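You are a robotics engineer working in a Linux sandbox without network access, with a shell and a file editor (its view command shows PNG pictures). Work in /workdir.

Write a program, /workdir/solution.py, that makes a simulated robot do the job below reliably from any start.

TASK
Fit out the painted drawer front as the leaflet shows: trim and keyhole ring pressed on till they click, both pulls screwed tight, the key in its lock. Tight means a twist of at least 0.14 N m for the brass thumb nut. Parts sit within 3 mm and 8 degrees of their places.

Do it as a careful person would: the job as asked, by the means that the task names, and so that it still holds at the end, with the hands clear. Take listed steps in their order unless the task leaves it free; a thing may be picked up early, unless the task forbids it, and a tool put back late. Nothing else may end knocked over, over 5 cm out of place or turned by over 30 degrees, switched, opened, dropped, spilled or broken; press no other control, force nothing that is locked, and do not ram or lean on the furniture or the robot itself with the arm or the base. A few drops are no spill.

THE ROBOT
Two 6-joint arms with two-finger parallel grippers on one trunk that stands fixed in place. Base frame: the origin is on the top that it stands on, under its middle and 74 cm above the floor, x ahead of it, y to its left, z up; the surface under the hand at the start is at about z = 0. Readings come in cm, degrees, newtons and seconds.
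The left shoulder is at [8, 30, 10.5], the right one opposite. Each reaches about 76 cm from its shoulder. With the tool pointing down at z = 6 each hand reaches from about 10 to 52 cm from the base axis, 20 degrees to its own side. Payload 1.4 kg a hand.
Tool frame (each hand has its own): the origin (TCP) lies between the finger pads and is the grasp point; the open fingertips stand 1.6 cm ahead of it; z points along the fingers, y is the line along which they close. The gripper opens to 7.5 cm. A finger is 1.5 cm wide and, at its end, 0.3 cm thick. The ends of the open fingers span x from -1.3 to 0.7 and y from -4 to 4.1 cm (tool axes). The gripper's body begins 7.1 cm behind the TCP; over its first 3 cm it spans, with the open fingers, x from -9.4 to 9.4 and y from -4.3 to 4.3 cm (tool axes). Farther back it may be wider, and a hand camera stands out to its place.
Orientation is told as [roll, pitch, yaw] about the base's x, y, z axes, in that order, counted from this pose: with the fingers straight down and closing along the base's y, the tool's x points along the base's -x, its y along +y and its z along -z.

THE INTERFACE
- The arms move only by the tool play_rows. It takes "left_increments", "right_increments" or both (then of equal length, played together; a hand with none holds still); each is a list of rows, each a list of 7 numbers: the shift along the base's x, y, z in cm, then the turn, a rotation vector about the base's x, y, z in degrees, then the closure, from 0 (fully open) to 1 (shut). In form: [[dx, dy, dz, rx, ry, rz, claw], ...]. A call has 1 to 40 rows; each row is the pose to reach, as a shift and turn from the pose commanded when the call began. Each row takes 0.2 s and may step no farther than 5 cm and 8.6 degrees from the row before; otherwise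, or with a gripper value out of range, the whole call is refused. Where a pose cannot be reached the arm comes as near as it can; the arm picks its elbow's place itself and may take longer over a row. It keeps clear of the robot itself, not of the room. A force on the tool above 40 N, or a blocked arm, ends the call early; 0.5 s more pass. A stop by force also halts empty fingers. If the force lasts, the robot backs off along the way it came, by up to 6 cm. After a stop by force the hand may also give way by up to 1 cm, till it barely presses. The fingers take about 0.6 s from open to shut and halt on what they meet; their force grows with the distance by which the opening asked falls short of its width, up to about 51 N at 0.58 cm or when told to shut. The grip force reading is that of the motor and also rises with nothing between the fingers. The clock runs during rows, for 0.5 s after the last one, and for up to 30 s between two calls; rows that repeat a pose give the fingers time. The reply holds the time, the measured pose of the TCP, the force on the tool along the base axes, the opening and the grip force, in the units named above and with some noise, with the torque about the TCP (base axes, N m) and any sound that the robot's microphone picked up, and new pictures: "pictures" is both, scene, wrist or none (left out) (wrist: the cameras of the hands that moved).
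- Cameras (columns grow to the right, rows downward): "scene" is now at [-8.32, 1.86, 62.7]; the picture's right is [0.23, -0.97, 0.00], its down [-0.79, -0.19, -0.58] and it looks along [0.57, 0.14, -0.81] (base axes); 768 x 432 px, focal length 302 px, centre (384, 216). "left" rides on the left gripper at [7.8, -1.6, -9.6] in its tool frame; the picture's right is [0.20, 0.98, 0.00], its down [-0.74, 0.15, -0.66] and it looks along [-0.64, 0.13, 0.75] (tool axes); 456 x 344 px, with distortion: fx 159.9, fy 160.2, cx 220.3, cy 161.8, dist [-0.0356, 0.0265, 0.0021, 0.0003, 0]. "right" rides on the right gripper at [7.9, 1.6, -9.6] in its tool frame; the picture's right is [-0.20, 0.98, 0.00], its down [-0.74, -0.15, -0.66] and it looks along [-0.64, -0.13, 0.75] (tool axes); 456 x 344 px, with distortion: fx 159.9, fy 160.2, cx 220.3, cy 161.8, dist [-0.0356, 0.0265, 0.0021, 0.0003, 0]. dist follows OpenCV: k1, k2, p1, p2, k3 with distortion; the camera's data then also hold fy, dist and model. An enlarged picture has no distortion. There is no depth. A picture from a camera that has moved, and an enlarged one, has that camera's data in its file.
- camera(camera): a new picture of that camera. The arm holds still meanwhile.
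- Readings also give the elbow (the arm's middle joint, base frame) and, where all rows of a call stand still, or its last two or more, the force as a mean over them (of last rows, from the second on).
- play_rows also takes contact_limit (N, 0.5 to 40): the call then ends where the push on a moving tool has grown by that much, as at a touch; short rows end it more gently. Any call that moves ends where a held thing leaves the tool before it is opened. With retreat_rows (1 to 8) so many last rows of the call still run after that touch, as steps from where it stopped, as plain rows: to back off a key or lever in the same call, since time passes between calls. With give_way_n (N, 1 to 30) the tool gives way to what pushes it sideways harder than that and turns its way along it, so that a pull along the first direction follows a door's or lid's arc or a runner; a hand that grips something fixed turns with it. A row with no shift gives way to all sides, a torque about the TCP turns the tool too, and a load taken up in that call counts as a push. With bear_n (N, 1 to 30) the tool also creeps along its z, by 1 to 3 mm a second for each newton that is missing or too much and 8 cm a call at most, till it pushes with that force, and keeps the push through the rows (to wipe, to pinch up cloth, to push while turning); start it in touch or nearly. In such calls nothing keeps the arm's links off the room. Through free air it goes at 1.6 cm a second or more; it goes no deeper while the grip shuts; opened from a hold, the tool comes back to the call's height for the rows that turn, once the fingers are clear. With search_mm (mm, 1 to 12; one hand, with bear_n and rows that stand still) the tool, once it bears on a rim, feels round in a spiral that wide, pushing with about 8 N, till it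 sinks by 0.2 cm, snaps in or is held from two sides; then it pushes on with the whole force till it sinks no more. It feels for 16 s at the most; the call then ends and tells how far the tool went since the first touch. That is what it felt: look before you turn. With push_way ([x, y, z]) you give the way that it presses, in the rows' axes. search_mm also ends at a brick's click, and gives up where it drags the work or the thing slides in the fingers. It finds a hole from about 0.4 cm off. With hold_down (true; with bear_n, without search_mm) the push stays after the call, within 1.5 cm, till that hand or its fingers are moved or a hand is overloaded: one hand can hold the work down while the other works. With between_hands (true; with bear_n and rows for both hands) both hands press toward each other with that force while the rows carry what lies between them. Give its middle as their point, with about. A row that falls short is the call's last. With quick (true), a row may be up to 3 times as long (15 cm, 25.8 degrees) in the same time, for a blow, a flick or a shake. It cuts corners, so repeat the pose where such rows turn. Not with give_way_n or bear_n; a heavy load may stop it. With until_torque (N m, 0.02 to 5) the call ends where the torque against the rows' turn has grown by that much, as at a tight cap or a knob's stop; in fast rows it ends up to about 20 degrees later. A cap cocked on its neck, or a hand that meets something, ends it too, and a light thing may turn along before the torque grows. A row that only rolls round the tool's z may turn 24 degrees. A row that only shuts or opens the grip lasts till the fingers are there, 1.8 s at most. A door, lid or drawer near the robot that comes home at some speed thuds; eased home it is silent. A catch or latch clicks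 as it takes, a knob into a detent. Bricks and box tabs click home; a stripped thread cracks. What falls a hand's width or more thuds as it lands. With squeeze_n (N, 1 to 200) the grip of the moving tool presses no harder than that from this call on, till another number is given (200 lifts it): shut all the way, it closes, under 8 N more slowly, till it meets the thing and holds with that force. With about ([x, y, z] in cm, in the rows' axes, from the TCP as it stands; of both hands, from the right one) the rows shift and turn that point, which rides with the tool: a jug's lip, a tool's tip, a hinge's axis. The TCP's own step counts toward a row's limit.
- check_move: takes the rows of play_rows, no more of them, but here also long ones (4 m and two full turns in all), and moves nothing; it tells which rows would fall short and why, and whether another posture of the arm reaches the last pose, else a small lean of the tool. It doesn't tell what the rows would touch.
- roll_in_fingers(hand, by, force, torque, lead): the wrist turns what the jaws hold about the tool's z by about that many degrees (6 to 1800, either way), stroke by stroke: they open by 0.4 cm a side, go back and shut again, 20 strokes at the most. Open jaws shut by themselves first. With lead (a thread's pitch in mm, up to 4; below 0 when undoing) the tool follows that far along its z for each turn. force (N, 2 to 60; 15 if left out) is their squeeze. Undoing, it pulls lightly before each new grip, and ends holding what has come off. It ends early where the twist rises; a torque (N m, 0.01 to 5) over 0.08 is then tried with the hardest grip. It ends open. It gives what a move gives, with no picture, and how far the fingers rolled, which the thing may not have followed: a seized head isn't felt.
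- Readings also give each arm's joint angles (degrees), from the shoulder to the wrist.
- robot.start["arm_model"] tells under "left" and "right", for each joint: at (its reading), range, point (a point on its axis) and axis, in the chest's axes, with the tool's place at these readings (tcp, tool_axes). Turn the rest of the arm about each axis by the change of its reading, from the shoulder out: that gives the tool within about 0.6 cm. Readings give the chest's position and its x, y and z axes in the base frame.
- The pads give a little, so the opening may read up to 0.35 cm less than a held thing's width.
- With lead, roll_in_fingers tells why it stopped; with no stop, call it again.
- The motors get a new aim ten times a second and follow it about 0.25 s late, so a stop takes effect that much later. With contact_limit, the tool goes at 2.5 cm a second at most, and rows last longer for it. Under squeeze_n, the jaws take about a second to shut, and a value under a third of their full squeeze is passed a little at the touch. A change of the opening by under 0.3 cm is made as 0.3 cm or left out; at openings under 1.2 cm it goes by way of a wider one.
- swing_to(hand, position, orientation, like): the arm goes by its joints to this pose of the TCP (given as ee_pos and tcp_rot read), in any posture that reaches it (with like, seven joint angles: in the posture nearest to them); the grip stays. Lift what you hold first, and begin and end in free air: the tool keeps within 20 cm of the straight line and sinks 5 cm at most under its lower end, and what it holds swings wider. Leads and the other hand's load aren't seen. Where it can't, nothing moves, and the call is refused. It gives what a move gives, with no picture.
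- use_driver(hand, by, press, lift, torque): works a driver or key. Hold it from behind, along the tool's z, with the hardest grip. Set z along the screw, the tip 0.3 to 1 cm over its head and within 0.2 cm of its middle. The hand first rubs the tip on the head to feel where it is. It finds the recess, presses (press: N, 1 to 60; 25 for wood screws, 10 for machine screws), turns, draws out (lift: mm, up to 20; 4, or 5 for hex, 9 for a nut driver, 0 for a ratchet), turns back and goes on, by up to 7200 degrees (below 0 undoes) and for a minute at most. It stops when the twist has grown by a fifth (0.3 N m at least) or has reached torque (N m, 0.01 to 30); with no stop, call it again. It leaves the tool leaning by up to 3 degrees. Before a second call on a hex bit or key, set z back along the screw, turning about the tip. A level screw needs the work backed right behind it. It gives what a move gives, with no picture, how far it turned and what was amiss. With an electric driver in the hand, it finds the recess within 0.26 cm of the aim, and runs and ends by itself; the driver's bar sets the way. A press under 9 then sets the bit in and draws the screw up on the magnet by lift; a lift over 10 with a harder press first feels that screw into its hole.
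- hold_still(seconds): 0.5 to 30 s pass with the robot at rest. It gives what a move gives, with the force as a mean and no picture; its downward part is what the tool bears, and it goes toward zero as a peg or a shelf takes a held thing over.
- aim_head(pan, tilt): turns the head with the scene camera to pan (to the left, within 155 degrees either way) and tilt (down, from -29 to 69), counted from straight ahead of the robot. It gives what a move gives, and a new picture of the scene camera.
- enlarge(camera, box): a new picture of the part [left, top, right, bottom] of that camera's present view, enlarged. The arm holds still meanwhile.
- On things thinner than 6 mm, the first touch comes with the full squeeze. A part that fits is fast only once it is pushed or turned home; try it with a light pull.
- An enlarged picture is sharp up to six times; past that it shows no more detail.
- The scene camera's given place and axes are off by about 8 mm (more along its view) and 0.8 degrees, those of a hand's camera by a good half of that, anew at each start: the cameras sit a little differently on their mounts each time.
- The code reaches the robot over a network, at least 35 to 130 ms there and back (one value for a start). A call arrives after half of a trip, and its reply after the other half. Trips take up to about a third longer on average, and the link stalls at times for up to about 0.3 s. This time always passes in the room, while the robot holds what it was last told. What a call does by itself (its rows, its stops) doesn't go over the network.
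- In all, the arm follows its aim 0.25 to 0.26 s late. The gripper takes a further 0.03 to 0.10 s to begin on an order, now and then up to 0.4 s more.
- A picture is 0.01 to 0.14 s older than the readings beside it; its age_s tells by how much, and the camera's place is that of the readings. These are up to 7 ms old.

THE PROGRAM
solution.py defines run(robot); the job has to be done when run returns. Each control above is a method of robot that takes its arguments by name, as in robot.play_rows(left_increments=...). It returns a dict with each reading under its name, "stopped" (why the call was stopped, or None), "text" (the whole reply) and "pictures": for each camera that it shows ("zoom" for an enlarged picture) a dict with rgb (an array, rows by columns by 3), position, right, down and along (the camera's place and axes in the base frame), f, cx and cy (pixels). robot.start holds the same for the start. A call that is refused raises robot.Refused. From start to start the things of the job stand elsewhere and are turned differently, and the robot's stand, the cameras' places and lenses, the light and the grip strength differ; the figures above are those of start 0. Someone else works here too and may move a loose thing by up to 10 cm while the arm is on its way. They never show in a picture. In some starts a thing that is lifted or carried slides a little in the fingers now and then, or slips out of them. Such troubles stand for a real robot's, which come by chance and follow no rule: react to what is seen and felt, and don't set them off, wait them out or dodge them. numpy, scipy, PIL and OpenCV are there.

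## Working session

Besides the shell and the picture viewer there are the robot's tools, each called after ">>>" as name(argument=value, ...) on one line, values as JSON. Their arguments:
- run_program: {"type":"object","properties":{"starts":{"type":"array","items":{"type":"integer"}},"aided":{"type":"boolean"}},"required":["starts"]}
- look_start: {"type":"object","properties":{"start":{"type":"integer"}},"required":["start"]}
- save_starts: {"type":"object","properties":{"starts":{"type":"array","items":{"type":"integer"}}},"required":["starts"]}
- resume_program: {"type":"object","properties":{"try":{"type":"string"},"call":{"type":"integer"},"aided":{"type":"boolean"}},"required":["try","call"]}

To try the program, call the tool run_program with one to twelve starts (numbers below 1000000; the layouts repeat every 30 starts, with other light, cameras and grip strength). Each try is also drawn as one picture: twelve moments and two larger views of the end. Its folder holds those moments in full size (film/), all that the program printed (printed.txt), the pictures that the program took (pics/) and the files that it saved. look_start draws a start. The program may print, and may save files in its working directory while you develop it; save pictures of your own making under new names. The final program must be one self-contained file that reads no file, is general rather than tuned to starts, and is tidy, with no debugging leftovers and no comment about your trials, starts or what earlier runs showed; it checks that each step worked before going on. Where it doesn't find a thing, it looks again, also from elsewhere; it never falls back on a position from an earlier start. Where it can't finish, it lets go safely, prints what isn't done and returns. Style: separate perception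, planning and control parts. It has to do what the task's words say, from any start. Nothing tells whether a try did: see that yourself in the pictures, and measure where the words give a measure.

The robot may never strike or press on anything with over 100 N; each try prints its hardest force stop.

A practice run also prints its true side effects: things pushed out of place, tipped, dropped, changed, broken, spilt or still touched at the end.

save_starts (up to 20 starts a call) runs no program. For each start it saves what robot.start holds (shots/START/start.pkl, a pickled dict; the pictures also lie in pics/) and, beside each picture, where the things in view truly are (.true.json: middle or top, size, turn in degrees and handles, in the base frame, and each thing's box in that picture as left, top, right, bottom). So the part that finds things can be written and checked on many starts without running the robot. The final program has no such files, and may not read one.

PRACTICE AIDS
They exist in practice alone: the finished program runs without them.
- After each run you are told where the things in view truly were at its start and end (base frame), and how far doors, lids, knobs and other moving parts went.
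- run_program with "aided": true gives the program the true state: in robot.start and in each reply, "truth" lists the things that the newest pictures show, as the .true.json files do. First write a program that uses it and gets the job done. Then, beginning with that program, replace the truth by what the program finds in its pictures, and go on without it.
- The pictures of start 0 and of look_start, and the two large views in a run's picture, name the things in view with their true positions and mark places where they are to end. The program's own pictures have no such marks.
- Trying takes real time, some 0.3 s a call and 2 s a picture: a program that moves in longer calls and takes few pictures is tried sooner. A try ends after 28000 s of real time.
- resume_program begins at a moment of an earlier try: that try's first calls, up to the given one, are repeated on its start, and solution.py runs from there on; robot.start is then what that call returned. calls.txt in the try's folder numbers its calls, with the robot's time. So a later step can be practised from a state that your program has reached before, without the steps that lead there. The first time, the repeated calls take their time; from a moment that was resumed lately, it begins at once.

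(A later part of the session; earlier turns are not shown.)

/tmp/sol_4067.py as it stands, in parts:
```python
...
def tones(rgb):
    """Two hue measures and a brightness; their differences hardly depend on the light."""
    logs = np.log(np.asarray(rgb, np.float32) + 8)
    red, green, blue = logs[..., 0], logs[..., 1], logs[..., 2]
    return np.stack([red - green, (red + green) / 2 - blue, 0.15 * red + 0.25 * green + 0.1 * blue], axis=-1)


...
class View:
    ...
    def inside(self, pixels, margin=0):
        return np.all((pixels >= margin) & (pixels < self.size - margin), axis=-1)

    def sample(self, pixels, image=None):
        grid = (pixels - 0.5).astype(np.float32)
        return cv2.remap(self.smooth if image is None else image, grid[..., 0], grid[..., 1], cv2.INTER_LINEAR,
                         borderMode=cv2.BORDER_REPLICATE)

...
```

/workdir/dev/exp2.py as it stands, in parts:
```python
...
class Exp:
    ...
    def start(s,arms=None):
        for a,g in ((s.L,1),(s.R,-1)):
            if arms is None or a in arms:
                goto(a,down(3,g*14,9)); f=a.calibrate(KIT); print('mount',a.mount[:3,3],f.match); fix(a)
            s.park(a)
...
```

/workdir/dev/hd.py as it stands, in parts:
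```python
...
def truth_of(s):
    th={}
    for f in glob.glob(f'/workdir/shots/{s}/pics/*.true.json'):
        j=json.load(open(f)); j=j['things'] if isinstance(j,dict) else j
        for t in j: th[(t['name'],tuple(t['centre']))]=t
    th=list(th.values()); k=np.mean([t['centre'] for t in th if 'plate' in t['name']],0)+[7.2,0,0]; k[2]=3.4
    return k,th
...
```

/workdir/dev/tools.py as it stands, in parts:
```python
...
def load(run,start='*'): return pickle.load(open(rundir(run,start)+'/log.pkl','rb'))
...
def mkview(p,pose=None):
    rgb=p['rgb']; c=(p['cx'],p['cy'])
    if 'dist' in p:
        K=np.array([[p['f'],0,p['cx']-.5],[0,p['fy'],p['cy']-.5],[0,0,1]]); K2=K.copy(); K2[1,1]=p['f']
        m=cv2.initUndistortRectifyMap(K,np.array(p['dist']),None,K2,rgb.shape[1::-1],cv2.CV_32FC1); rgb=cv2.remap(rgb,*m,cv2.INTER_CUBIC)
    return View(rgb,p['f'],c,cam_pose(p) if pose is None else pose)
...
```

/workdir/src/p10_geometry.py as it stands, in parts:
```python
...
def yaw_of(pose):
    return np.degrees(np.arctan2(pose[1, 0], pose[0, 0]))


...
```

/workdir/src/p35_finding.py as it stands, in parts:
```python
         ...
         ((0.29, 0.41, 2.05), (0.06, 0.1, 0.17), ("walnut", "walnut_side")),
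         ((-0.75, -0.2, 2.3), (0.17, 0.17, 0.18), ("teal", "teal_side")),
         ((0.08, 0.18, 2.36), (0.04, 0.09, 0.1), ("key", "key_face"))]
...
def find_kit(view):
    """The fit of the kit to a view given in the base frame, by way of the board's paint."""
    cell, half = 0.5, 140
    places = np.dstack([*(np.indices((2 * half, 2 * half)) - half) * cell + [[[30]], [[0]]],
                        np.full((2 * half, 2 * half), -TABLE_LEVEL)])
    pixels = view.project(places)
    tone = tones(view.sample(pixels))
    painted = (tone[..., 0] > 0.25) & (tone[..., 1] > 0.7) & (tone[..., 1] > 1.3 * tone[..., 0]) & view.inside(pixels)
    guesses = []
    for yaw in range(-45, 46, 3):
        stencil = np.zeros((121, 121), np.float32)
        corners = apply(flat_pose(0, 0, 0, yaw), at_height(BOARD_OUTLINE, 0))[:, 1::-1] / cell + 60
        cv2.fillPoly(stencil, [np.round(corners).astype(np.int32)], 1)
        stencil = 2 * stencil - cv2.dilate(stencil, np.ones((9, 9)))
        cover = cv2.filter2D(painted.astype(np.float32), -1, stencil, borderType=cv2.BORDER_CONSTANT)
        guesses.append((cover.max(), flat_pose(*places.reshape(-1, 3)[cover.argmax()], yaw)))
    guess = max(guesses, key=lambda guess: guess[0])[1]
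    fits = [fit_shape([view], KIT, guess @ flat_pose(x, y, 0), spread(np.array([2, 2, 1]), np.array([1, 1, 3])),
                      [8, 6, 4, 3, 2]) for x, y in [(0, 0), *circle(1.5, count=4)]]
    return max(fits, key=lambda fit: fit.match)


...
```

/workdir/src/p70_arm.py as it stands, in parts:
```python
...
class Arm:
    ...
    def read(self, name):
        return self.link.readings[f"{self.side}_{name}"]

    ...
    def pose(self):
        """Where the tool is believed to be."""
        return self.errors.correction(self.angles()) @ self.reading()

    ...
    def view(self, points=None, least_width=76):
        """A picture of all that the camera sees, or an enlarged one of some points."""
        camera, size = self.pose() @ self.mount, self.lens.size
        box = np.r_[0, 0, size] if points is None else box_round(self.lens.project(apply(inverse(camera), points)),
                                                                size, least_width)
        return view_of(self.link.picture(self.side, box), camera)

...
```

View /workdir/pics/o.png

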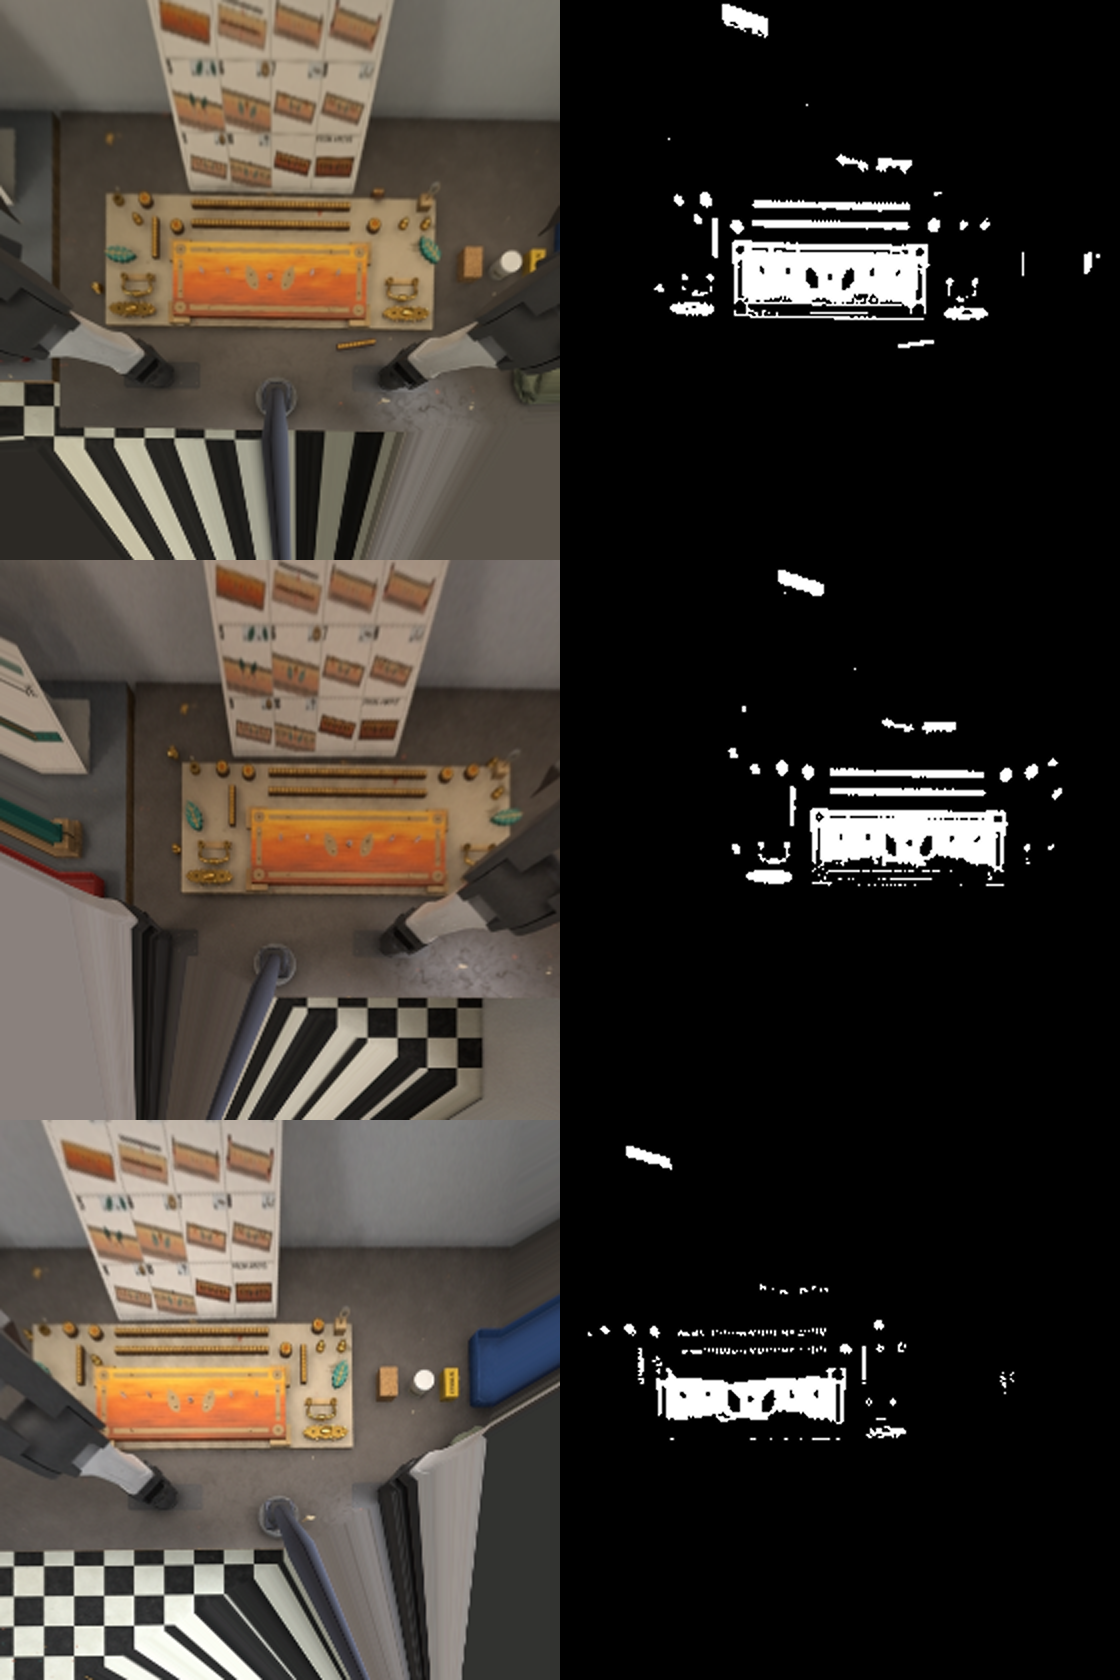

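```bash
cd /workdir && python3 - <<'E'
p='/workdir/src/p35_finding.py'; s=open(p).read()
s=s.replace('''    tone = tones(view.sample(pixels))
    painted = (tone[..., 0] > 0.25) & (tone[..., 1] > 0.7) & (tone[..., 1] > 1.3 * tone[..., 0]) & view.inside(pixels)
''','''    warmth = tones(view.sample(pixels))[..., :2].sum(axis=2)
    painted = (warmth > np.median(warmth) + 0.7) & view.inside(pixels)
''')
s=s.replace("((-0.75, -0.2, 2.3), (0.17, 0.17, 0.18)","((-0.7, -0.18, 2.3), (0.2, 0.2, 0.18)")
open(p,'w').write(s)
E
cat > /tmp/b.py <<'E'
import sys; sys.path.insert(0,'dev')
from hd import *
for s in range(20):
    st=pickle.load(open(f'shots/{s}/start.pkl','rb')); k,th=truth_of(s)
    f=find_kit(mkview(st['pictures']['scene'])); print(s,(f.pose[:3,3]-k).round(2),'yaw %.1f m %.2f'%(yaw_of(f.pose),f.match),end=' ; ')
E
python3 /tmp/b.py; python3 /tmp/a.py 1 2 3 5 6 7 | cut -c1-150 | grep -v "long mo\|kit"
```

```text
0 [0.02 0.32 0.59] yaw -0.8 m 0.86 ; 1 [ 0.49 -0.64 -0.86] yaw 0.7 m 0.89 ; 2 [-1.13  0.42  0.92] yaw 0.2 m 0.86 ; 3 [-0.47 -0.07  0.53] yaw 0.1 m 0.89 ; 4 [-0.   -0.75  0.67] yaw 0.1 m 0.86 ; 5 [-1.88  0.57  0.72] yaw -0.2 m 0.87 ; 6 [ 0.5   0.24 -1.05] yaw 0.5 m 0.87 ; 7 [-0.81  0.1  -1.16] yaw 0.3 m 0.87 ; 8 [ 0.27 -0.62 -0.07] yaw -0.1 m 0.87 ; 9 [ 1.58 -0.01 -0.26] yaw -0.3 m 0.86 ; 10 [ 0.36 -0.15  0.42] yaw 0.1 m 0.90 ; 11 [ 0.19  0.1  -0.73] yaw 0.3 m 0.87 ; 12 [1.32 0.06 0.56] yaw -0.0 m 0.88 ; 13 [-0.01  0.53 -0.36] yaw 0.2 m 0.85 ; 14 [-1.24 -1.09  0.62] yaw -0.4 m 0.87 ; 15 [1.02 0.58 0.27] yaw 0.2 m 0.86 ; 16 [ 0.85 -0.95  0.29] yaw -0.9 m 0.88 ; 17 [-0.53 -0.54  0.22] yaw -0.0 m 0.87 ; 18 [-0.29  1.4  -0.61] yaw 0.7 m 0.86 ; 19 [-0.01 -1.36  1.51] yaw -0.5 m 0.90 ; 1 time 0.40239667892456055 6.0147786140441895 20 17
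  * [  6.7 -51.8  -3.4] back pl t5 y-117 a28.1 m0.31 q0.31
  * [ -7.2 -34.5  -1.2] back pl t1 y-180 a29.0 m0.85 q0.85
  * [  8.3 -38.6  -2.1] right l t0 y-0 a14.2 m0.95 q0.95 | right l t0 y-0 a14.1 m0.95 q0.95 | right l t1 y-180 a12.8 m0.59 q0.58 | right l t1 y-180 a1
  * [ 8.1 38.6 -2. ] left le t0 y-0 a12.9 m0.97 q0.97 | left le t0 y-0 a12.9 m0.97 q0.97 | left le t1 y179 a12.0 m0.70 q0.70 | left le t1 y179 a12.0 m
  * [10.9 29.1 -2.1] short m t1 y-90 a15.8 m0.98 q0.98
  * [ 10.9 -29.   -2.1] short m t0 y-90 a14.7 m0.98 q0.98
  * [  1.1 -33.5  -1.6] bail t1 y-0 a15.7 m0.94 q0.94
  * [19.3 25.  -2. ] rosette t0 y-135 a7.0 m0.92 q0.92 | rosette t0 y-179 a7.0 m0.90 q0.90 | rosette t30 y-168 a6.4 m0.44 q0.42 | rosette t33 y161 a6.
  * [ 22.2 -33.8  -2. ] rosette t0 y-168 a7.7 m0.84 q0.84 | rosette t0 y149 a7.5 m0.83 q0.83 | rosette t31 y130 a5.7 m0.41 q0.34
  * [ 21.1 -28.1  -2. ] rosette t1 y-169 a7.7 m0.84 q0.84 | rosette t1 y149 a7.6 m0.82 q0.82 | rosette t35 y-147 a6.0 m0.45 q0.39 | rosette t33 y167 a
  * [20.1 31.5 -2. ] rosette t1 y-91 a6.8 m0.88 q0.88 | rosette t1 y-135 a6.8 m0.86 q0.86 | rosette t30 y161 a5.3 m0.42 q0.37 | rosette t33 y-115 a4.9
  * [ 15.5 -39.1  -2.1] thumb n t0 y157 a5.4 m0.90 q0.90 | thumb n t89 y46 a5.1 m0.86 q0.86 | thumb n t123 y154 a5.0 m0.80 q0.80 | thumb n t122 y110 a
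  * [ 15.9 -35.1  -2.1] thumb n t1 y163 a4.9 m0.91 q0.91 | thumb n t90 y-114 a4.7 m0.87 q0.87 | thumb n t123 y156 a4.7 m0.83 q0.83 | keyhole t47 y-125
  * [21.1 44.8 -1.9] thumb n t123 y-46 a4.0 m0.91 q0.91 | thumb n t94 y-76 a4.0 m0.82 q0.82 | keyhole t35 y132 a3.6 m0.75 q0.75 | thumb n t118 y-140 a
  * [20.3 38.5 -2. ] keyhole t1 y49 a4.4 m0.97 q0.97 | thumb n t123 y-159 a4.3 m0.83 q0.83 | thumb n t125 y-126 a4.4 m0.80 q0.80 | thumb n t121 y174 a
  * [22.2 25.8 -2.1] thumb n t2 y53 a2.8 m0.70 q0.54 | keyhole t86 y-104 a2.6 m0.62 q0.45 | thumb n t121 y-62 a2.6 m0.61 q0.49 | keyhole t94 y-95 a2.6
    [ 1.8 -7.3  0.9] keyhole t41 y-5 a1.9 m0.61 q0.49 | keyhole t48 y24 a1.9 m0.35 q0.32
    [-2.4 29.5 -1.1] keyhole t48 y51 a1.7 m0.59 q0.56
    [ 0.1 29.3 -0.9] keyhole t54 y102 a1.4 m0.45 q0.33
2 time 0.33091115951538086 5.45915150642395 20 17
  * [ -7.2 -34.5  -1.2] back pl t1 y-180 a28.9 m0.85 q0.85
  * [  8.1 -40.3  -2.1] right l t0 y38 a15.1 m0.97 q0.97 | right l t0 y38 a15.0 m0.96 q0.96 | right l t0 y-142 a13.8 m0.68 q0.66 | right l t0 y-142 a1
  * [ 8.1 38.6 -2. ] left le t0 y-0 a13.5 m0.94 q0.94 | left le t0 y-0 a13.5 m0.94 q0.94 | left le t1 y179 a12.8 m0.69 q0.69 | left le t2 y178 a12.9 m
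  * [ 10.9 -29.   -2.1] short m t0 y-90 a15.1 m0.98 q0.98
  * [10.9 29.1 -2.1] short m t0 y-90 a15.0 m0.99 q0.99
  * [  1.  -33.5  -1.6] bail t1 y-0 a16.2 m0.96 q0.96
  * [ 1.  33.6 -1.6] bail t1 y-0 a14.6 m0.96 q0.96
  * [ 21.8 -26.4  -2. ] rosette t0 y175 a7.0 m0.86 q0.86 | rosette t0 y174 a7.0 m0.84 q0.84 | rosette t34 y107 a5.7 m0.48 q0.41
    [-7.3 29.6 -0.4] thumb n t123 y-97 a4.9 m0.64 q0.64 | thumb n t95 y-72 a4.6 m0.58 q0.58 | thumb n t88 y107 a4.8 m0.51 q0.51 | keyhole t44 y-151 a5
  * [19.3 25.  -2. ] rosette t0 y-135 a6.6 m0.90 q0.90 | rosette t0 y-134 a6.7 m0.88 q0.88 | keyhole t89 y-154 a4.8 m0.55 q0.55 | rosette t33 y156 a5.
    [-7.  34.6 -0.6] thumb n t91 y78 a4.5 m0.50 q0.50 | thumb n t83 y68 a4.3 m0.48 q0.48 | thumb n t84 y-99 a4.9 m0.44 q0.44 | keyhole t45 y-66 a5.0 m
  * [20.1 31.5 -2. ] rosette t1 y-135 a6.4 m0.89 q0.89 | rosette t1 y-92 a6.5 m0.87 q0.87 | rosette t31 y159 a5.3 m0.50 q0.42
  * [ 23.1 -31.9  -2.4] rosette t29 y11 a6.4 m0.81 q0.81 | rosette t28 y-14 a6.3 m0.74 q0.74
  * [14.6 43.5 -2.3] thumb n t93 y-142 a4.8 m0.96 q0.96 | thumb n t126 y-122 a4.7 m0.85 q0.85 | thumb n t125 y-162 a4.7 m0.82 q0.82 | thumb n t116 y-9
  * [ 15.5 -33.6  -2.1] thumb n t1 y153 a4.6 m0.89 q0.89 | thumb n t124 y144 a4.5 m0.87 q0.87 | thumb n t93 y-147 a4.4 m0.86 q0.86 | thumb n t121 y101
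  * [ 17.3 -40.5  -2.1] thumb n t1 y149 a5.3 m0.87 q0.87 | thumb n t90 y-126 a4.9 m0.86 q0.86 | thumb n t124 y149 a5.0 m0.84 q0.84 | thumb n t124 y121
  * [13.7 25.6 -2.1] thumb n t1 y-144 a4.3 m0.90 q0.90 | thumb n t122 y-147 a4.2 m0.89 q0.89 | thumb n t93 y168 a4.1 m0.87 q0.87 | thumb n t117 y-110 
  * [20.4 38.5 -2. ] keyhole t0 y54 a4.6 m0.94 q0.94 | thumb n t123 y175 a4.7 m0.83 q0.83 | thumb n t123 y-161 a4.7 m0.83 q0.83 | thumb n t123 y-100 a
    [ 1.9 -7.2  0.9] keyhole t44 y-2 a2.1 m0.50 q0.40 | keyhole t46 y-29 a2.3 m0.34 q0.30
3 time 0.4109792709350586 6.931915044784546 20 17
  * [ -7.2 -34.5  -1.2] back pl t1 y-180 a28.4 m0.82 q0.82
  * [  9.  -36.7  -2.1] right l t1 y165 a12.8 m0.92 q0.92 | right l t1 y165 a12.8 m0.92 q0.92 | right l t1 y-16 a11.8 m0.62 q0.57 | right l t1 y-15 a1
  * [ 8.2 38.6 -2. ] left le t0 y0 a12.6 m0.95 q0.95 | left le t0 y0 a12.6 m0.95 q0.95 | left le t2 y179 a11.9 m0.68 q0.68 | left le t1 y179 a12.0 m0.
  * [10.9 29.1 -2.1] short m t0 y-90 a14.7 m0.98 q0.98
  * [ 10.9 -29.   -2.1] short m t0 y-90 a13.5 m0.97 q0.97
  * [  1.  -33.5  -1.6] bail t1 y-0 a15.4 m0.93 q0.93
  * [ 1.1 33.6 -1.6] bail t1 y0 a13.4 m0.96 q0.96
  * [-6.1 34.3 -0.8] thumb n t94 y7 a5.2 m0.55 q0.55 | keyhole t45 y-113 a5.7 m0.42 q0.42 | keyhole t45 y-146 a6.4 m0.39 q0.39 | keyhole t39 y-85 a6.4
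  * [ 20.2 -31.5  -2. ] rosette t0 y-180 a7.4 m0.85 q0.85 | rosette t0 y179 a7.3 m0.82 q0.82 | rosette t36 y116 a5.4 m0.43 q0.33
  * [ 21.5 -25.6  -2. ] rosette t1 y-164 a7.5 m0.82 q0.82 | rosette t1 y152 a7.4 m0.82 q0.82 | rosette t32 y132 a5.6 m0.42 q0.35
  * [18.4 24.5 -2. ] rosette t0 y-118 a6.8 m0.90 q0.90 | rosette t0 y-162 a6.7 m0.89 q0.89 | keyhole t91 y-111 a4.4 m0.54 q0.54 | keyhole t89 y-130 a4
  * [11.5 23.8 -1. ] rosette t2 y82 a6.2 m0.78 q0.78 | rosette t2 y41 a5.7 m0.75 q0.69 | keyhole t4 y54 a4.8 m0.65 q0.65 | keyhole t44 y-125 a4.9 m0.5
  * [ 16.3 -41.3  -2.1] thumb n t1 y140 a4.9 m0.88 q0.88 | thumb n t93 y-178 a4.7 m0.85 q0.85 | thumb n t124 y148 a4.5 m0.83 q0.83 | thumb n t93 y-6 a
  * [21.2 36.7 -2. ] keyhole t1 y-148 a4.4 m0.96 q0.96 | thumb n t123 y-120 a4.4 m0.86 q0.86 | thumb n t123 y-173 a4.3 m0.84 q0.84 | thumb n t121 y-90
    [-7.  30.6 -1.1] keyhole t47 y-124 a5.1 m0.51 q0.51 | keyhole t43 y-66 a5.2 m0.49 q0.49 | keyhole t47 y-96 a5.2 m0.49 q0.49 | thumb n t124 y-69 a4
  * [ 15.7 -24.   -2.1] thumb n t1 y167 a4.3 m0.88 q0.88 | thumb n t123 y169 a4.2 m0.86 q0.86 | thumb n t94 y-144 a4.1 m0.86 q0.86 | thumb n t118 y120
  * [ 8.9 32.7 -2.1] thumb n t0 y-140 a4.4 m0.91 q0.91 | thumb n t90 y-37 a4.1 m0.87 q0.87 | thumb n t122 y-139 a4.1 m0.85 q0.85 | thumb n t119 y-90 a
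    [14.  42.  -2.1] thumb n t2 y-158 a1.7 m0.69 q0.32 | keyhole t86 y111 a2.1 m0.54 q0.39 | keyhole t93 y105 a2.2 m0.53 q0.39
    [ 1.7 -7.2  0.9] keyhole t45 y0 a2.1 m0.52 q0.46 | keyhole t45 y-26 a2.2 m0.41 q0.38
5 time 0.36944079399108887 4.861271142959595 18 15
  * [ 8.2 38.6 -2.1] left le t0 y0 a14.1 m0.93 q0.93 | left le t0 y0 a14.0 m0.92 q0.92 | left le t2 y179 a12.8 m0.59 q0.55 | left le t2 y179 a12.8 m0.
  * [  8.7 -40.5  -2. ] right l t1 y119 a12.1 m0.94 q0.94 | right l t1 y-60 a11.3 m0.72 q0.69 | left le t0 y-109 a10.2 m0.62 q0.55 | left le t2 y68 a9
  * [10.9 29.  -2.1] short m t0 y-90 a14.6 m0.97 q0.97
  * [-7.2 34.5 -1.2] back pl t1 y180 a30.6 m0.87 q0.87 | back pl t1 y180 a30.7 m0.85 q0.85
  * [ 1.1 33.5 -1.6] bail t1 y0 a16.6 m0.95 q0.95
  * [20.2 31.5 -2. ] rosette t1 y-178 a7.3 m0.82 q0.82 | rosette t1 y-135 a7.3 m0.82 q0.82 | rosette t37 y158 a5.7 m0.42 q0.34
  * [19.4 25.  -2. ] rosette t0 y-136 a7.4 m0.91 q0.91 | rosette t0 y-180 a7.3 m0.88 q0.88 | keyhole t104 y23 a4.2 m0.62 q0.62 | keyhole t77 y38 a4.2 
  * [ 19.3 -25.   -2. ] rosette t0 y180 a6.5 m0.90 q0.90 | rosette t0 y136 a6.3 m0.91 q0.91 | rosette t2 y135 a6.0 m0.87 q0.86 | rosette t2 y-180 a6.2
  * [ 20.1 -31.5  -2. ] rosette t1 y135 a6.2 m0.90 q0.90 | rosette t0 y179 a6.2 m0.89 q0.89 | rosette t28 y132 a4.8 m0.48 q0.34 | rosette t29 y171 a4.
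  * [25.1 43.5 -2.3] thumb n t92 y-52 a4.9 m0.75 q0.75 | thumb n t111 y-99 a4.3 m0.65 q0.65 | thumb n t125 y50 a3.9 m0.60 q0.60 | keyhole t34 y-67 a3.
  * [20.4 38.5 -2. ] keyhole t1 y-153 a5.6 m0.95 q0.95 | keyhole t45 y-151 a5.2 m0.75 q0.75 | thumb n t121 y-120 a5.5 m0.71 q0.71 | thumb n t123 y152 
  * [-0.2 42.8 -2.1] thumb n t2 y-166 a4.4 m0.80 q0.80 | thumb n t124 y-170 a4.3 m0.65 q0.65 | thumb n t121 y-123 a4.5 m0.62 q0.62 | thumb n t91 y100 
  * [ 14.8 -38.1  -2.1] thumb n t0 y133 a4.7 m0.94 q0.94 | thumb n t83 y-29 a4.5 m0.87 q0.87 | thumb n t122 y135 a4.3 m0.83 q0.83 | thumb n t119 y102 
    [ -3.4 -30.4  -1.1] keyhole t48 y-18 a2.1 m0.52 q0.52 | keyhole t48 y-77 a2.0 m0.50 q0.50 | keyhole t46 y-46 a2.2 m0.46 q0.46
    [ 21.  -35.8  -0.3] keyhole t82 y18 a1.6 m0.61 q0.33 | keyhole t92 y38 a1.7 m0.54 q0.32
    [ 1.8 -6.8  0.9] keyhole t46 y4 a1.6 m0.50 q0.37 | keyhole t43 y-23 a1.8 m0.42 q0.32
6 time 0.33043408393859863 5.095381736755371 17 14
  * [  8.2 -38.6  -2.1] right l t0 y-0 a13.8 m0.95 q0.95 | right l t0 y-0 a13.8 m0.93 q0.93 | right l t1 y-179 a12.7 m0.59 q0.56 | right l t1 y-179 a1
  * [10.9 29.1 -2.1] short m t0 y-90 a14.6 m0.98 q0.98
  * [ 10.9 -29.   -2.1] short m t1 y-90 a12.6 m0.98 q0.98
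  * [ -7.2 -34.5  -1.2] back pl t1 y180 a27.1 m0.88 q0.88 | back pl t1 y180 a27.1 m0.87 q0.87
  * [  1.1 -33.5  -1.6] bail t1 y-0 a13.7 m0.92 q0.92
    [19.7 46.6 -1.7] rosette t94 y-63 a4.1 m0.40 q0.34 | rosette t86 y92 a5.0 m0.34 q0.32 | rosette t91 y147 a2.7 m0.45 q0.32
  * [ 14.6 -24.4  -2. ] rosette t1 y-177 a7.4 m0.90 q0.90 | rosette t0 y-133 a7.4 m0.88 q0.88 | keyhole t4 y178 a5.5 m0.61 q0.61 | rosette t25 y81 a6.
  * [ 20.9 -32.9  -2. ] rosette t0 y-166 a7.6 m0.84 q0.84 | rosette t0 y-168 a7.6 m0.81 q0.81 | rosette t35 y131 a5.5 m0.44 q0.34
  * [19.3 25.  -2. ] rosette t0 y-135 a6.8 m0.91 q0.91 | rosette t1 y-100 a6.7 m0.82 q0.82 | keyhole t86 y-143 a4.7 m0.53 q0.53 | keyhole t94 y-134 a4
  * [20.1 31.5 -2. ] rosette t1 y90 a6.4 m0.88 q0.88 | rosette t1 y87 a6.4 m0.86 q0.86 | rosette t27 y133 a5.3 m0.48 q0.42 | keyhole t97 y-134 a3.9 m0
  * [ 15.5 -39.1  -2.1] thumb n t2 y157 a4.8 m0.91 q0.91 | thumb n t92 y84 a4.6 m0.85 q0.85 | thumb n t124 y153 a4.5 m0.85 q0.85 | thumb n t114 y154 a
  * [ 15.5 -33.5  -2.1] thumb n t2 y160 a4.6 m0.90 q0.90 | thumb n t122 y160 a4.3 m0.87 q0.87 | thumb n t93 y107 a4.2 m0.87 q0.87 | thumb n t121 y-150
  * [20.3 38.5 -2. ] keyhole t1 y61 a4.1 m0.96 q0.96 | thumb n t124 y-118 a4.5 m0.89 q0.89 | thumb n t124 y-151 a4.5 m0.89 q0.89 | thumb n t121 y-178 
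  * [10.2 23.4 -0.1] thumb n t0 y-140 a3.9 m0.70 q0.70 | thumb n t96 y5 a4.0 m0.64 q0.64 | thumb n t86 y58 a3.8 m0.65 q0.65 | thumb n t94 y-13 a3.9 m0
    [ 1.7 -7.5  0.9] keyhole t44 y-5 a2.5 m0.57 q0.57 | keyhole t45 y23 a2.7 m0.40 q0.40
    [18.5 42.  -1.5] keyhole t35 y117 a2.1 m0.62 q0.39 | thumb n t1 y-154 a1.7 m0.67 q0.31 | keyhole t87 y114 a2.2 m0.50 q0.35 | keyhole t93 y117 a2.2
7 time 0.5395991802215576 6.421402215957642 20 17
  * [ -7.2 -34.5  -1.2] back pl t1 y-180 a28.8 m0.80 q0.80
  * [  8.2 -38.6  -2.1] right l t0 y-0 a13.0 m0.90 q0.90 | right l t0 y-0 a13.0 m0.90 q0.90 | right l t3 y-179 a11.5 m0.57 q0.51 | right l t2 y-179 a1
  * [ 7.8 40.1 -2. ] left le t1 y142 a12.8 m0.94 q0.94 | left le t1 y142 a12.8 m0.93 q0.93 | left le t1 y-36 a11.5 m0.61 q0.56 | left le t3 y-35 a11.4
  * [10.9 29.1 -2.1] short m t0 y-90 a14.4 m0.99 q0.99
    [-7.8 33.1 -0.3] keyhole t46 y-93 a5.9 m0.39 q0.39 | thumb n t119 y-62 a5.0 m0.42 q0.42 | keyhole t46 y-153 a5.7 m0.37 q0.37 | thumb n t88 y78 a5.
  * [ 10.9 -29.   -2.1] short m t0 y-90 a13.7 m0.95 q0.95
  * [  1.1 -33.5  -1.6] bail t1 y-0 a15.6 m0.94 q0.94
  * [ 1.1 33.6 -1.6] bail t1 y-0 a14.1 m0.96 q0.96
  * [ 19.4 -25.   -2.1] rosette t0 y179 a7.0 m0.86 q0.86 | rosette t0 y-180 a7.0 m0.85 q0.85 | keyhole t86 y161 a4.7 m0.51 q0.51 | rosette t30 y113 a5
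  * [ 20.2 -31.5  -2. ] rosette t1 y-180 a7.2 m0.83 q0.83 | rosette t1 y-179 a7.0 m0.80 q0.80 | rosette t33 y-160 a5.5 m0.43 q0.35 | rosette t34 y116 
  * [21.1 32.7 -2. ] rosette t0 y-159 a7.1 m0.87 q0.87 | rosette t1 y-114 a7.1 m0.86 q0.86 | rosette t33 y176 a5.2 m0.40 q0.32
  * [15.9 24.2 -2. ] rosette t0 y-130 a6.8 m0.89 q0.89 | rosette t0 y-130 a6.9 m0.88 q0.88 | keyhole t54 y155 a4.4 m0.49 q0.49 | keyhole t87 y-142 a4.
    [-7.  30.4 -0.7] keyhole t90 y-42 a5.0 m0.53 q0.53 | thumb n t3 y-141 a4.8 m0.50 q0.50 | thumb n t122 y-78 a4.9 m0.49 q0.49 | thumb n t90 y31 a4.8
  * [ 16.1 -41.   -2.1] thumb n t1 y153 a5.1 m0.84 q0.84 | thumb n t94 y83 a4.9 m0.81 q0.81 | thumb n t122 y-179 a4.5 m0.59 q0.59 | thumb n t88 y143 a
  * [ 15.4 -33.6  -2.1] thumb n t1 y153 a4.7 m0.88 q0.88 | thumb n t93 y-150 a4.4 m0.87 q0.87 | thumb n t128 y146 a4.6 m0.84 q0.84 | thumb n t117 y-16
  * [15.4 39.1 -2.1] thumb n t0 y-140 a4.6 m0.91 q0.91 | thumb n t84 y3 a4.3 m0.87 q0.87 | thumb n t124 y-138 a4.5 m0.83 q0.83 | thumb n t121 y-87 a4.
  * [20.4 38.5 -2. ] keyhole t0 y47 a5.0 m0.95 q0.95 | thumb n t124 y-163 a4.8 m0.80 q0.80 | thumb n t123 y-101 a4.8 m0.80 q0.80 | thumb n t126 y-123 
  * [22.  26.  -0.9] thumb n t94 y130 a3.8 m0.84 q0.84 | thumb n t124 y-153 a3.8 m0.83 q0.83 | thumb n t119 y175 a3.7 m0.77 q0.77 | thumb n t116 y-93 
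    [ 1.7 -7.2  0.9] keyhole t44 y-1 a2.1 m0.48 q0.43 | keyhole t45 y-28 a2.2 m0.36 q0.34
```

```bash
cd /workdir && df -h . | tail -1; du -sh runs; grep -n "pop" -B4 -A2 runs/012_start12/printed.txt | cut -c1-220 | head -20; grep -h roll_in runs/01[345]_start12/calls.txt | cut -c1-250 | tail -3; cat > /tmp/b.py <<'E'
import sys,json; sys.path.insert(0,'dev')
from hd import *
L=load(15)
for n,k,o in L:
    if n=='roll_in_fingers': print(k,o['t'],round(o['_wall']),o['stopped'],[l for l in o['text'].split('\n') if not l.startswith(('left_','right_','chest','head'))],[a for a in o if not a.startswith(('left_','right_'))])
o=[o for n,k,o in L if n=='enlarge'][0]; print(o['text'],{a:b for a,b in o['pictures']['zoom'].items() if a!='rgb'})
L=load(12); print([ {a:b for a,b in o.items() if a not in('text','truth') and not a.startswith(('left_','right_','chest'))} for n,k,o in L if 'snap' in o['text']][0])
print(L[0][2]['arm_model']['left']['range'],L[0][2]['arm_model']['right']['range'],L[0][2]['arm_model']['left']['axis'][0],L[0][2]['arm_model']['right']['axis'][0])
print([[(t['yaw'],t['tilt']) for t in truth_of(s)[1] if 'key' in t['name'] and 'ring' not in t['name']] for s in range(20)])
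E
python3 /tmp/b.py; ls runs/015_start12/pics | head -5; grep -n "park\|-45" runs/016_start0/*.py 2>/dev/null | head; ls runs/016_start0
```

```text
/dev/vda        252G  2.4G   79G   3% /
817M	runs
146-  held [-0.   -0.01  0.05 -0.05 -0.01 -0.01] m0.86 dH [-0.    0.   -0.03  0.61  0.58  0.03] m0.93 err [ 0.03  0.01  0.02 -0.38  0.37  0.19]
147-  bear 30
148-    [-0.14  0.1  -0.15 -0.48  0.64  0.09] F [ 2.9 -1.1 28.1] gap 3.67 []
149-  held [ 0.13 -0.08  0.14 -0.25 -0.26 -0.  ] m0.86 dH [ 0.03 -0.01  0.01  0.42 -0.07  0.1 ] m0.94 err [ 0.03  0.01  0.01 -0.32  0.31  0.18]
150:  open [ 0.9  0.8 27.2] ['heard: pop']
151-  look [-0.1   0.04 -0.16  0.1   0.38  0.1 ] m0.77 part [0.56 4.42 0.02] [-0.1  0.5 -0. ] m0.96
152-  RESULT [ 0.06 -0.03  0.02 -0.07  0.53 -0.04] [([0.56, 4.4, 0.66], -90.0, 0), ([8.06, -38.5, -1.34], -90.0, 0)]
276 711.0 s roll_in_fingers
278 773.9 s roll_in_fingers
280 841.2 s roll_in_fingers
305_zoom.json
305_zoom.png
308_zoom.json
308_zoom.png
311_zoom.json
8:        W=Exp(rob,L,R); W.park(L); W.park(R)
24:            W.park(a)
W.pkl
calls.txt
film
film.png
log.pkl
pics
printed.txt
solution.pyTraceback (most recent call last):
  File "/tmp/b.py", line 3, in <module>
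    L=load(15)
  File "/workdir/dev/tools.py", line 9, in load
    def load(run,start='*'): return pickle.load(open(rundir(run,start)+'/log.pkl','rb'))
                                                ~~~~^^^^^^^^^^^^^^^^^^^^^^^^^^^^^^^^^^^
FileNotFoundError: [Errno 2] No such file or directory: '/workdir/runs/015_start12/log.pkl'
```

```bash
cd /workdir && wc -l src/*.py && cat src/p00_head.py src/p10_geometry.py src/p20_shapes.py
```

```text
   12 src/p00_head.py
   84 src/p10_geometry.py
   98 src/p20_shapes.py
  145 src/p25_kit.py
   56 src/p27_parts.py
   75 src/p28_bench.py
  291 src/p30_vision.py
  214 src/p35_finding.py
   82 src/p50_kinematics.py
   74 src/p55_errors.py
  114 src/p60_planning.py
  150 src/p70_arm.py
 1395 total
"""Fits out a painted drawer front with two arms, in the order of its leaflet.

Lengths are in cm, angles in degrees, forces in newtons. A pose is a 4 x 4 matrix.
"""
import functools
import itertools
from dataclasses import dataclass, field

import cv2
import numpy as np
from scipy.spatial.transform import Rotation


# ======================================================================================
# Geometry
# ======================================================================================

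X_AXIS, Y_AXIS, Z_AXIS = np.eye(3)
FINGERS_DOWN = np.diag([-1.0, 1.0, -1.0])


def unit(vector):
    vector = np.asarray(vector, float)
    return vector / max(np.linalg.norm(vector), 1e-12)


def rotation(vector):
    """The rotation matrix of a rotation vector."""
    return cv2.Rodrigues(np.radians(np.asarray(vector, float)))[0]


def rotation_vector(matrix):
    return np.degrees(Rotation.from_matrix(matrix).as_rotvec())


def make_pose(axes=np.eye(3), position=(0, 0, 0)):
    pose = np.eye(4)
    pose[:3, :3], pose[:3, 3] = axes, position
    return pose


def flat_pose(x, y, z, yaw=0.0):
    return make_pose(rotation(yaw * Z_AXIS), (x, y, z))


def inverse(pose):
    return make_pose(pose[:3, :3].T, -pose[:3, :3].T @ pose[:3, 3])


def apply(pose, points):
    return np.asarray(points, float) @ pose[:3, :3].T + pose[:3, 3]


def carry_points(poses, points):
    """The points, given in the frame of each of the poses."""
    return points @ np.swapaxes(poses[..., :3, :3], -1, -2) + poses[..., None, :3, 3]


def nudged(pose, step):
    """The pose shifted by step[:3] and turned about its own origin by step[3:] (outer axes)."""
    return make_pose(rotation(step[3:]) @ pose[:3, :3], pose[:3, 3] + step[:3])


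def shifted(pose, shift):
    return make_pose(pose[:3, :3], pose[:3, 3] + shift)


def raised(pose, height):
    return shifted(pose, height * Z_AXIS)


def step_between(start, end):
    """The step for which nudged(start, step) is end."""
    return np.r_[end[:3, 3] - start[:3, 3], rotation_vector(end[:3, :3] @ start[:3, :3].T)]


def yaw_of(pose):
    return np.degrees(np.arctan2(pose[1, 0], pose[0, 0]))


def tilt_of(pose):
    return np.degrees(np.arccos(np.clip(pose[2, 2], -1, 1)))


def turn_onto(source, target):
    """The smallest rotation that takes one direction into another."""
    axis = np.cross(source, target)
    return rotation(unit(axis) * np.degrees(np.arctan2(np.linalg.norm(axis), source @ target)))


def carried_to(lever):
    """The matrix that turns a body's small step at one point into its step at a point a lever away."""
    matrix = np.eye(6)
    matrix[:3, 3:] = np.radians(np.cross(np.eye(3), lever)).T
    return matrix


# ======================================================================================
# Models: shapes made of flat faces and convex solids
# ======================================================================================

@dataclass
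class Piece:
    """A flat polygon (with a normal) or a convex solid (without one) of a single material."""
    points: np.ndarray
    material: str
    normal: np.ndarray = None
    level: float = 0.0
    weight: float = 1.0


def circle(radius, centre=(0, 0), count=40):
    angle = np.linspace(0, 2 * np.pi, count, endpoint=False)
    return np.c_[np.cos(angle), np.sin(angle)] * radius + centre


def rectangle(half_x, half_y, centre=(0, 0)):
    return np.array([[1, 1], [-1, 1], [-1, -1], [1, -1]]) * [half_x, half_y] + centre


def at_height(outline, z):
    return np.c_[outline, np.full(len(outline), z)]


def face(outline, z, material, up=1, weight=1.0):
    return [Piece(at_height(outline, z), material, up * Z_AXIS, z, weight)]


def lathe(profile, material, centre=(0, 0), count=40, weight=1.0):
    """The convex solid of revolution through the (radius, z) pairs of the profile."""
    points = np.vstack([at_height(circle(r, centre, count), z) for r, z in profile])
    return [Piece(points, material, None, points[:, 2].mean(), weight)]


def bead(radius, z, half_height, material, centre=(0, 0)):
    angles = np.radians([-50, -25, 0, 25, 50, 75])
    return lathe(zip(radius * np.cos(angles), z + half_height * np.sin(angles)), material, centre, 16)


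def prism(outline, low, high, top, side, bottom=None, weight=1.0):
    outline = np.asarray(outline, float)
    if cv2.contourArea(outline.astype(np.float32), True) < 0:
        outline = outline[::-1]
    pieces = face(outline, low, bottom or top, -1, weight)
    for a, b in zip(outline, np.roll(outline, -1, axis=0)):
        corners = np.array([[*a, low], [*b, low], [*b, high], [*a, high]])
        pieces.append(Piece(corners, side, unit([b[1] - a[1], a[0] - b[0], 0]), (low + high) / 2, weight))
    return pieces + face(outline, high, top, 1, weight)


def tube(path, material, count=16):
    """Cones along a path of (x, y, z, radius) nodes."""
    pieces = []
    for a, b in zip(np.array(path[:-1]), np.array(path[1:])):
        axes = turn_onto(Z_AXIS, unit(b[:3] - a[:3]))
        points = np.vstack([at_height(circle(node[3], count=count), 0) @ axes.T + node[:3] for node in (a, b)])
        pieces.append(Piece(points, material, None, points[:, 2].mean()))
    return pieces


def moved(pieces, pose, weight=1.0):
    return [Piece(apply(pose, p.points), p.material, None if p.normal is None else pose[:3, :3] @ p.normal,
                  p.level + pose[2, 3], p.weight * weight) for p in pieces]


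class Shape:
    """A list of pieces, stacked along the shape's z axis."""

    def __init__(self, pieces):
        self.pieces = pieces
        self.points = np.vstack([p.points for p in pieces])
        self.ends = np.cumsum([0] + [len(p.points) for p in pieces])
        self.middles = np.array([p.points.mean(axis=0) for p in pieces])
        self.normals = np.array([np.zeros(3) if p.normal is None else p.normal for p in pieces])
        self.levels = np.array([p.level for p in pieces])
        self.radius = np.linalg.norm(self.points[:, :2], axis=1).max()
        self.low, self.high = self.points.min(axis=0), self.points.max(axis=0)
        self.corners = np.array(list(itertools.product(*zip(self.low, self.high))))

    def skin(self):
        """Points all over the shape, at most one to a cell of a fine grid."""
        sides = [np.linspace(a, b, int(np.linalg.norm(b - a) / 0.3) + 2) for piece in self.pieces if piece.normal is not None
                 for a, b in zip(piece.points, np.roll(piece.points, -1, axis=0))]
        points = np.vstack([self.points, *sides])
        points = points[np.argsort(-np.linalg.norm(points - (self.low + self.high) / 2, axis=1))]
        return points[np.unique(np.floor(points / 0.45), axis=0, return_index=True)[1]]

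    def painting_order(self, eye):
        """The pieces that face the eye, the hindmost first."""
        offset = eye - self.middles
        facing = (offset * self.normals).sum(axis=1) >= 0
        depth = np.abs(eye[2] - self.levels) + 1e-6 * np.linalg.norm(offset, axis=1) * ~self.normals[:, 2].astype(bool)
        return [i for i in np.argsort(-np.round(depth, 7), kind="stable") if facing[i]]
```

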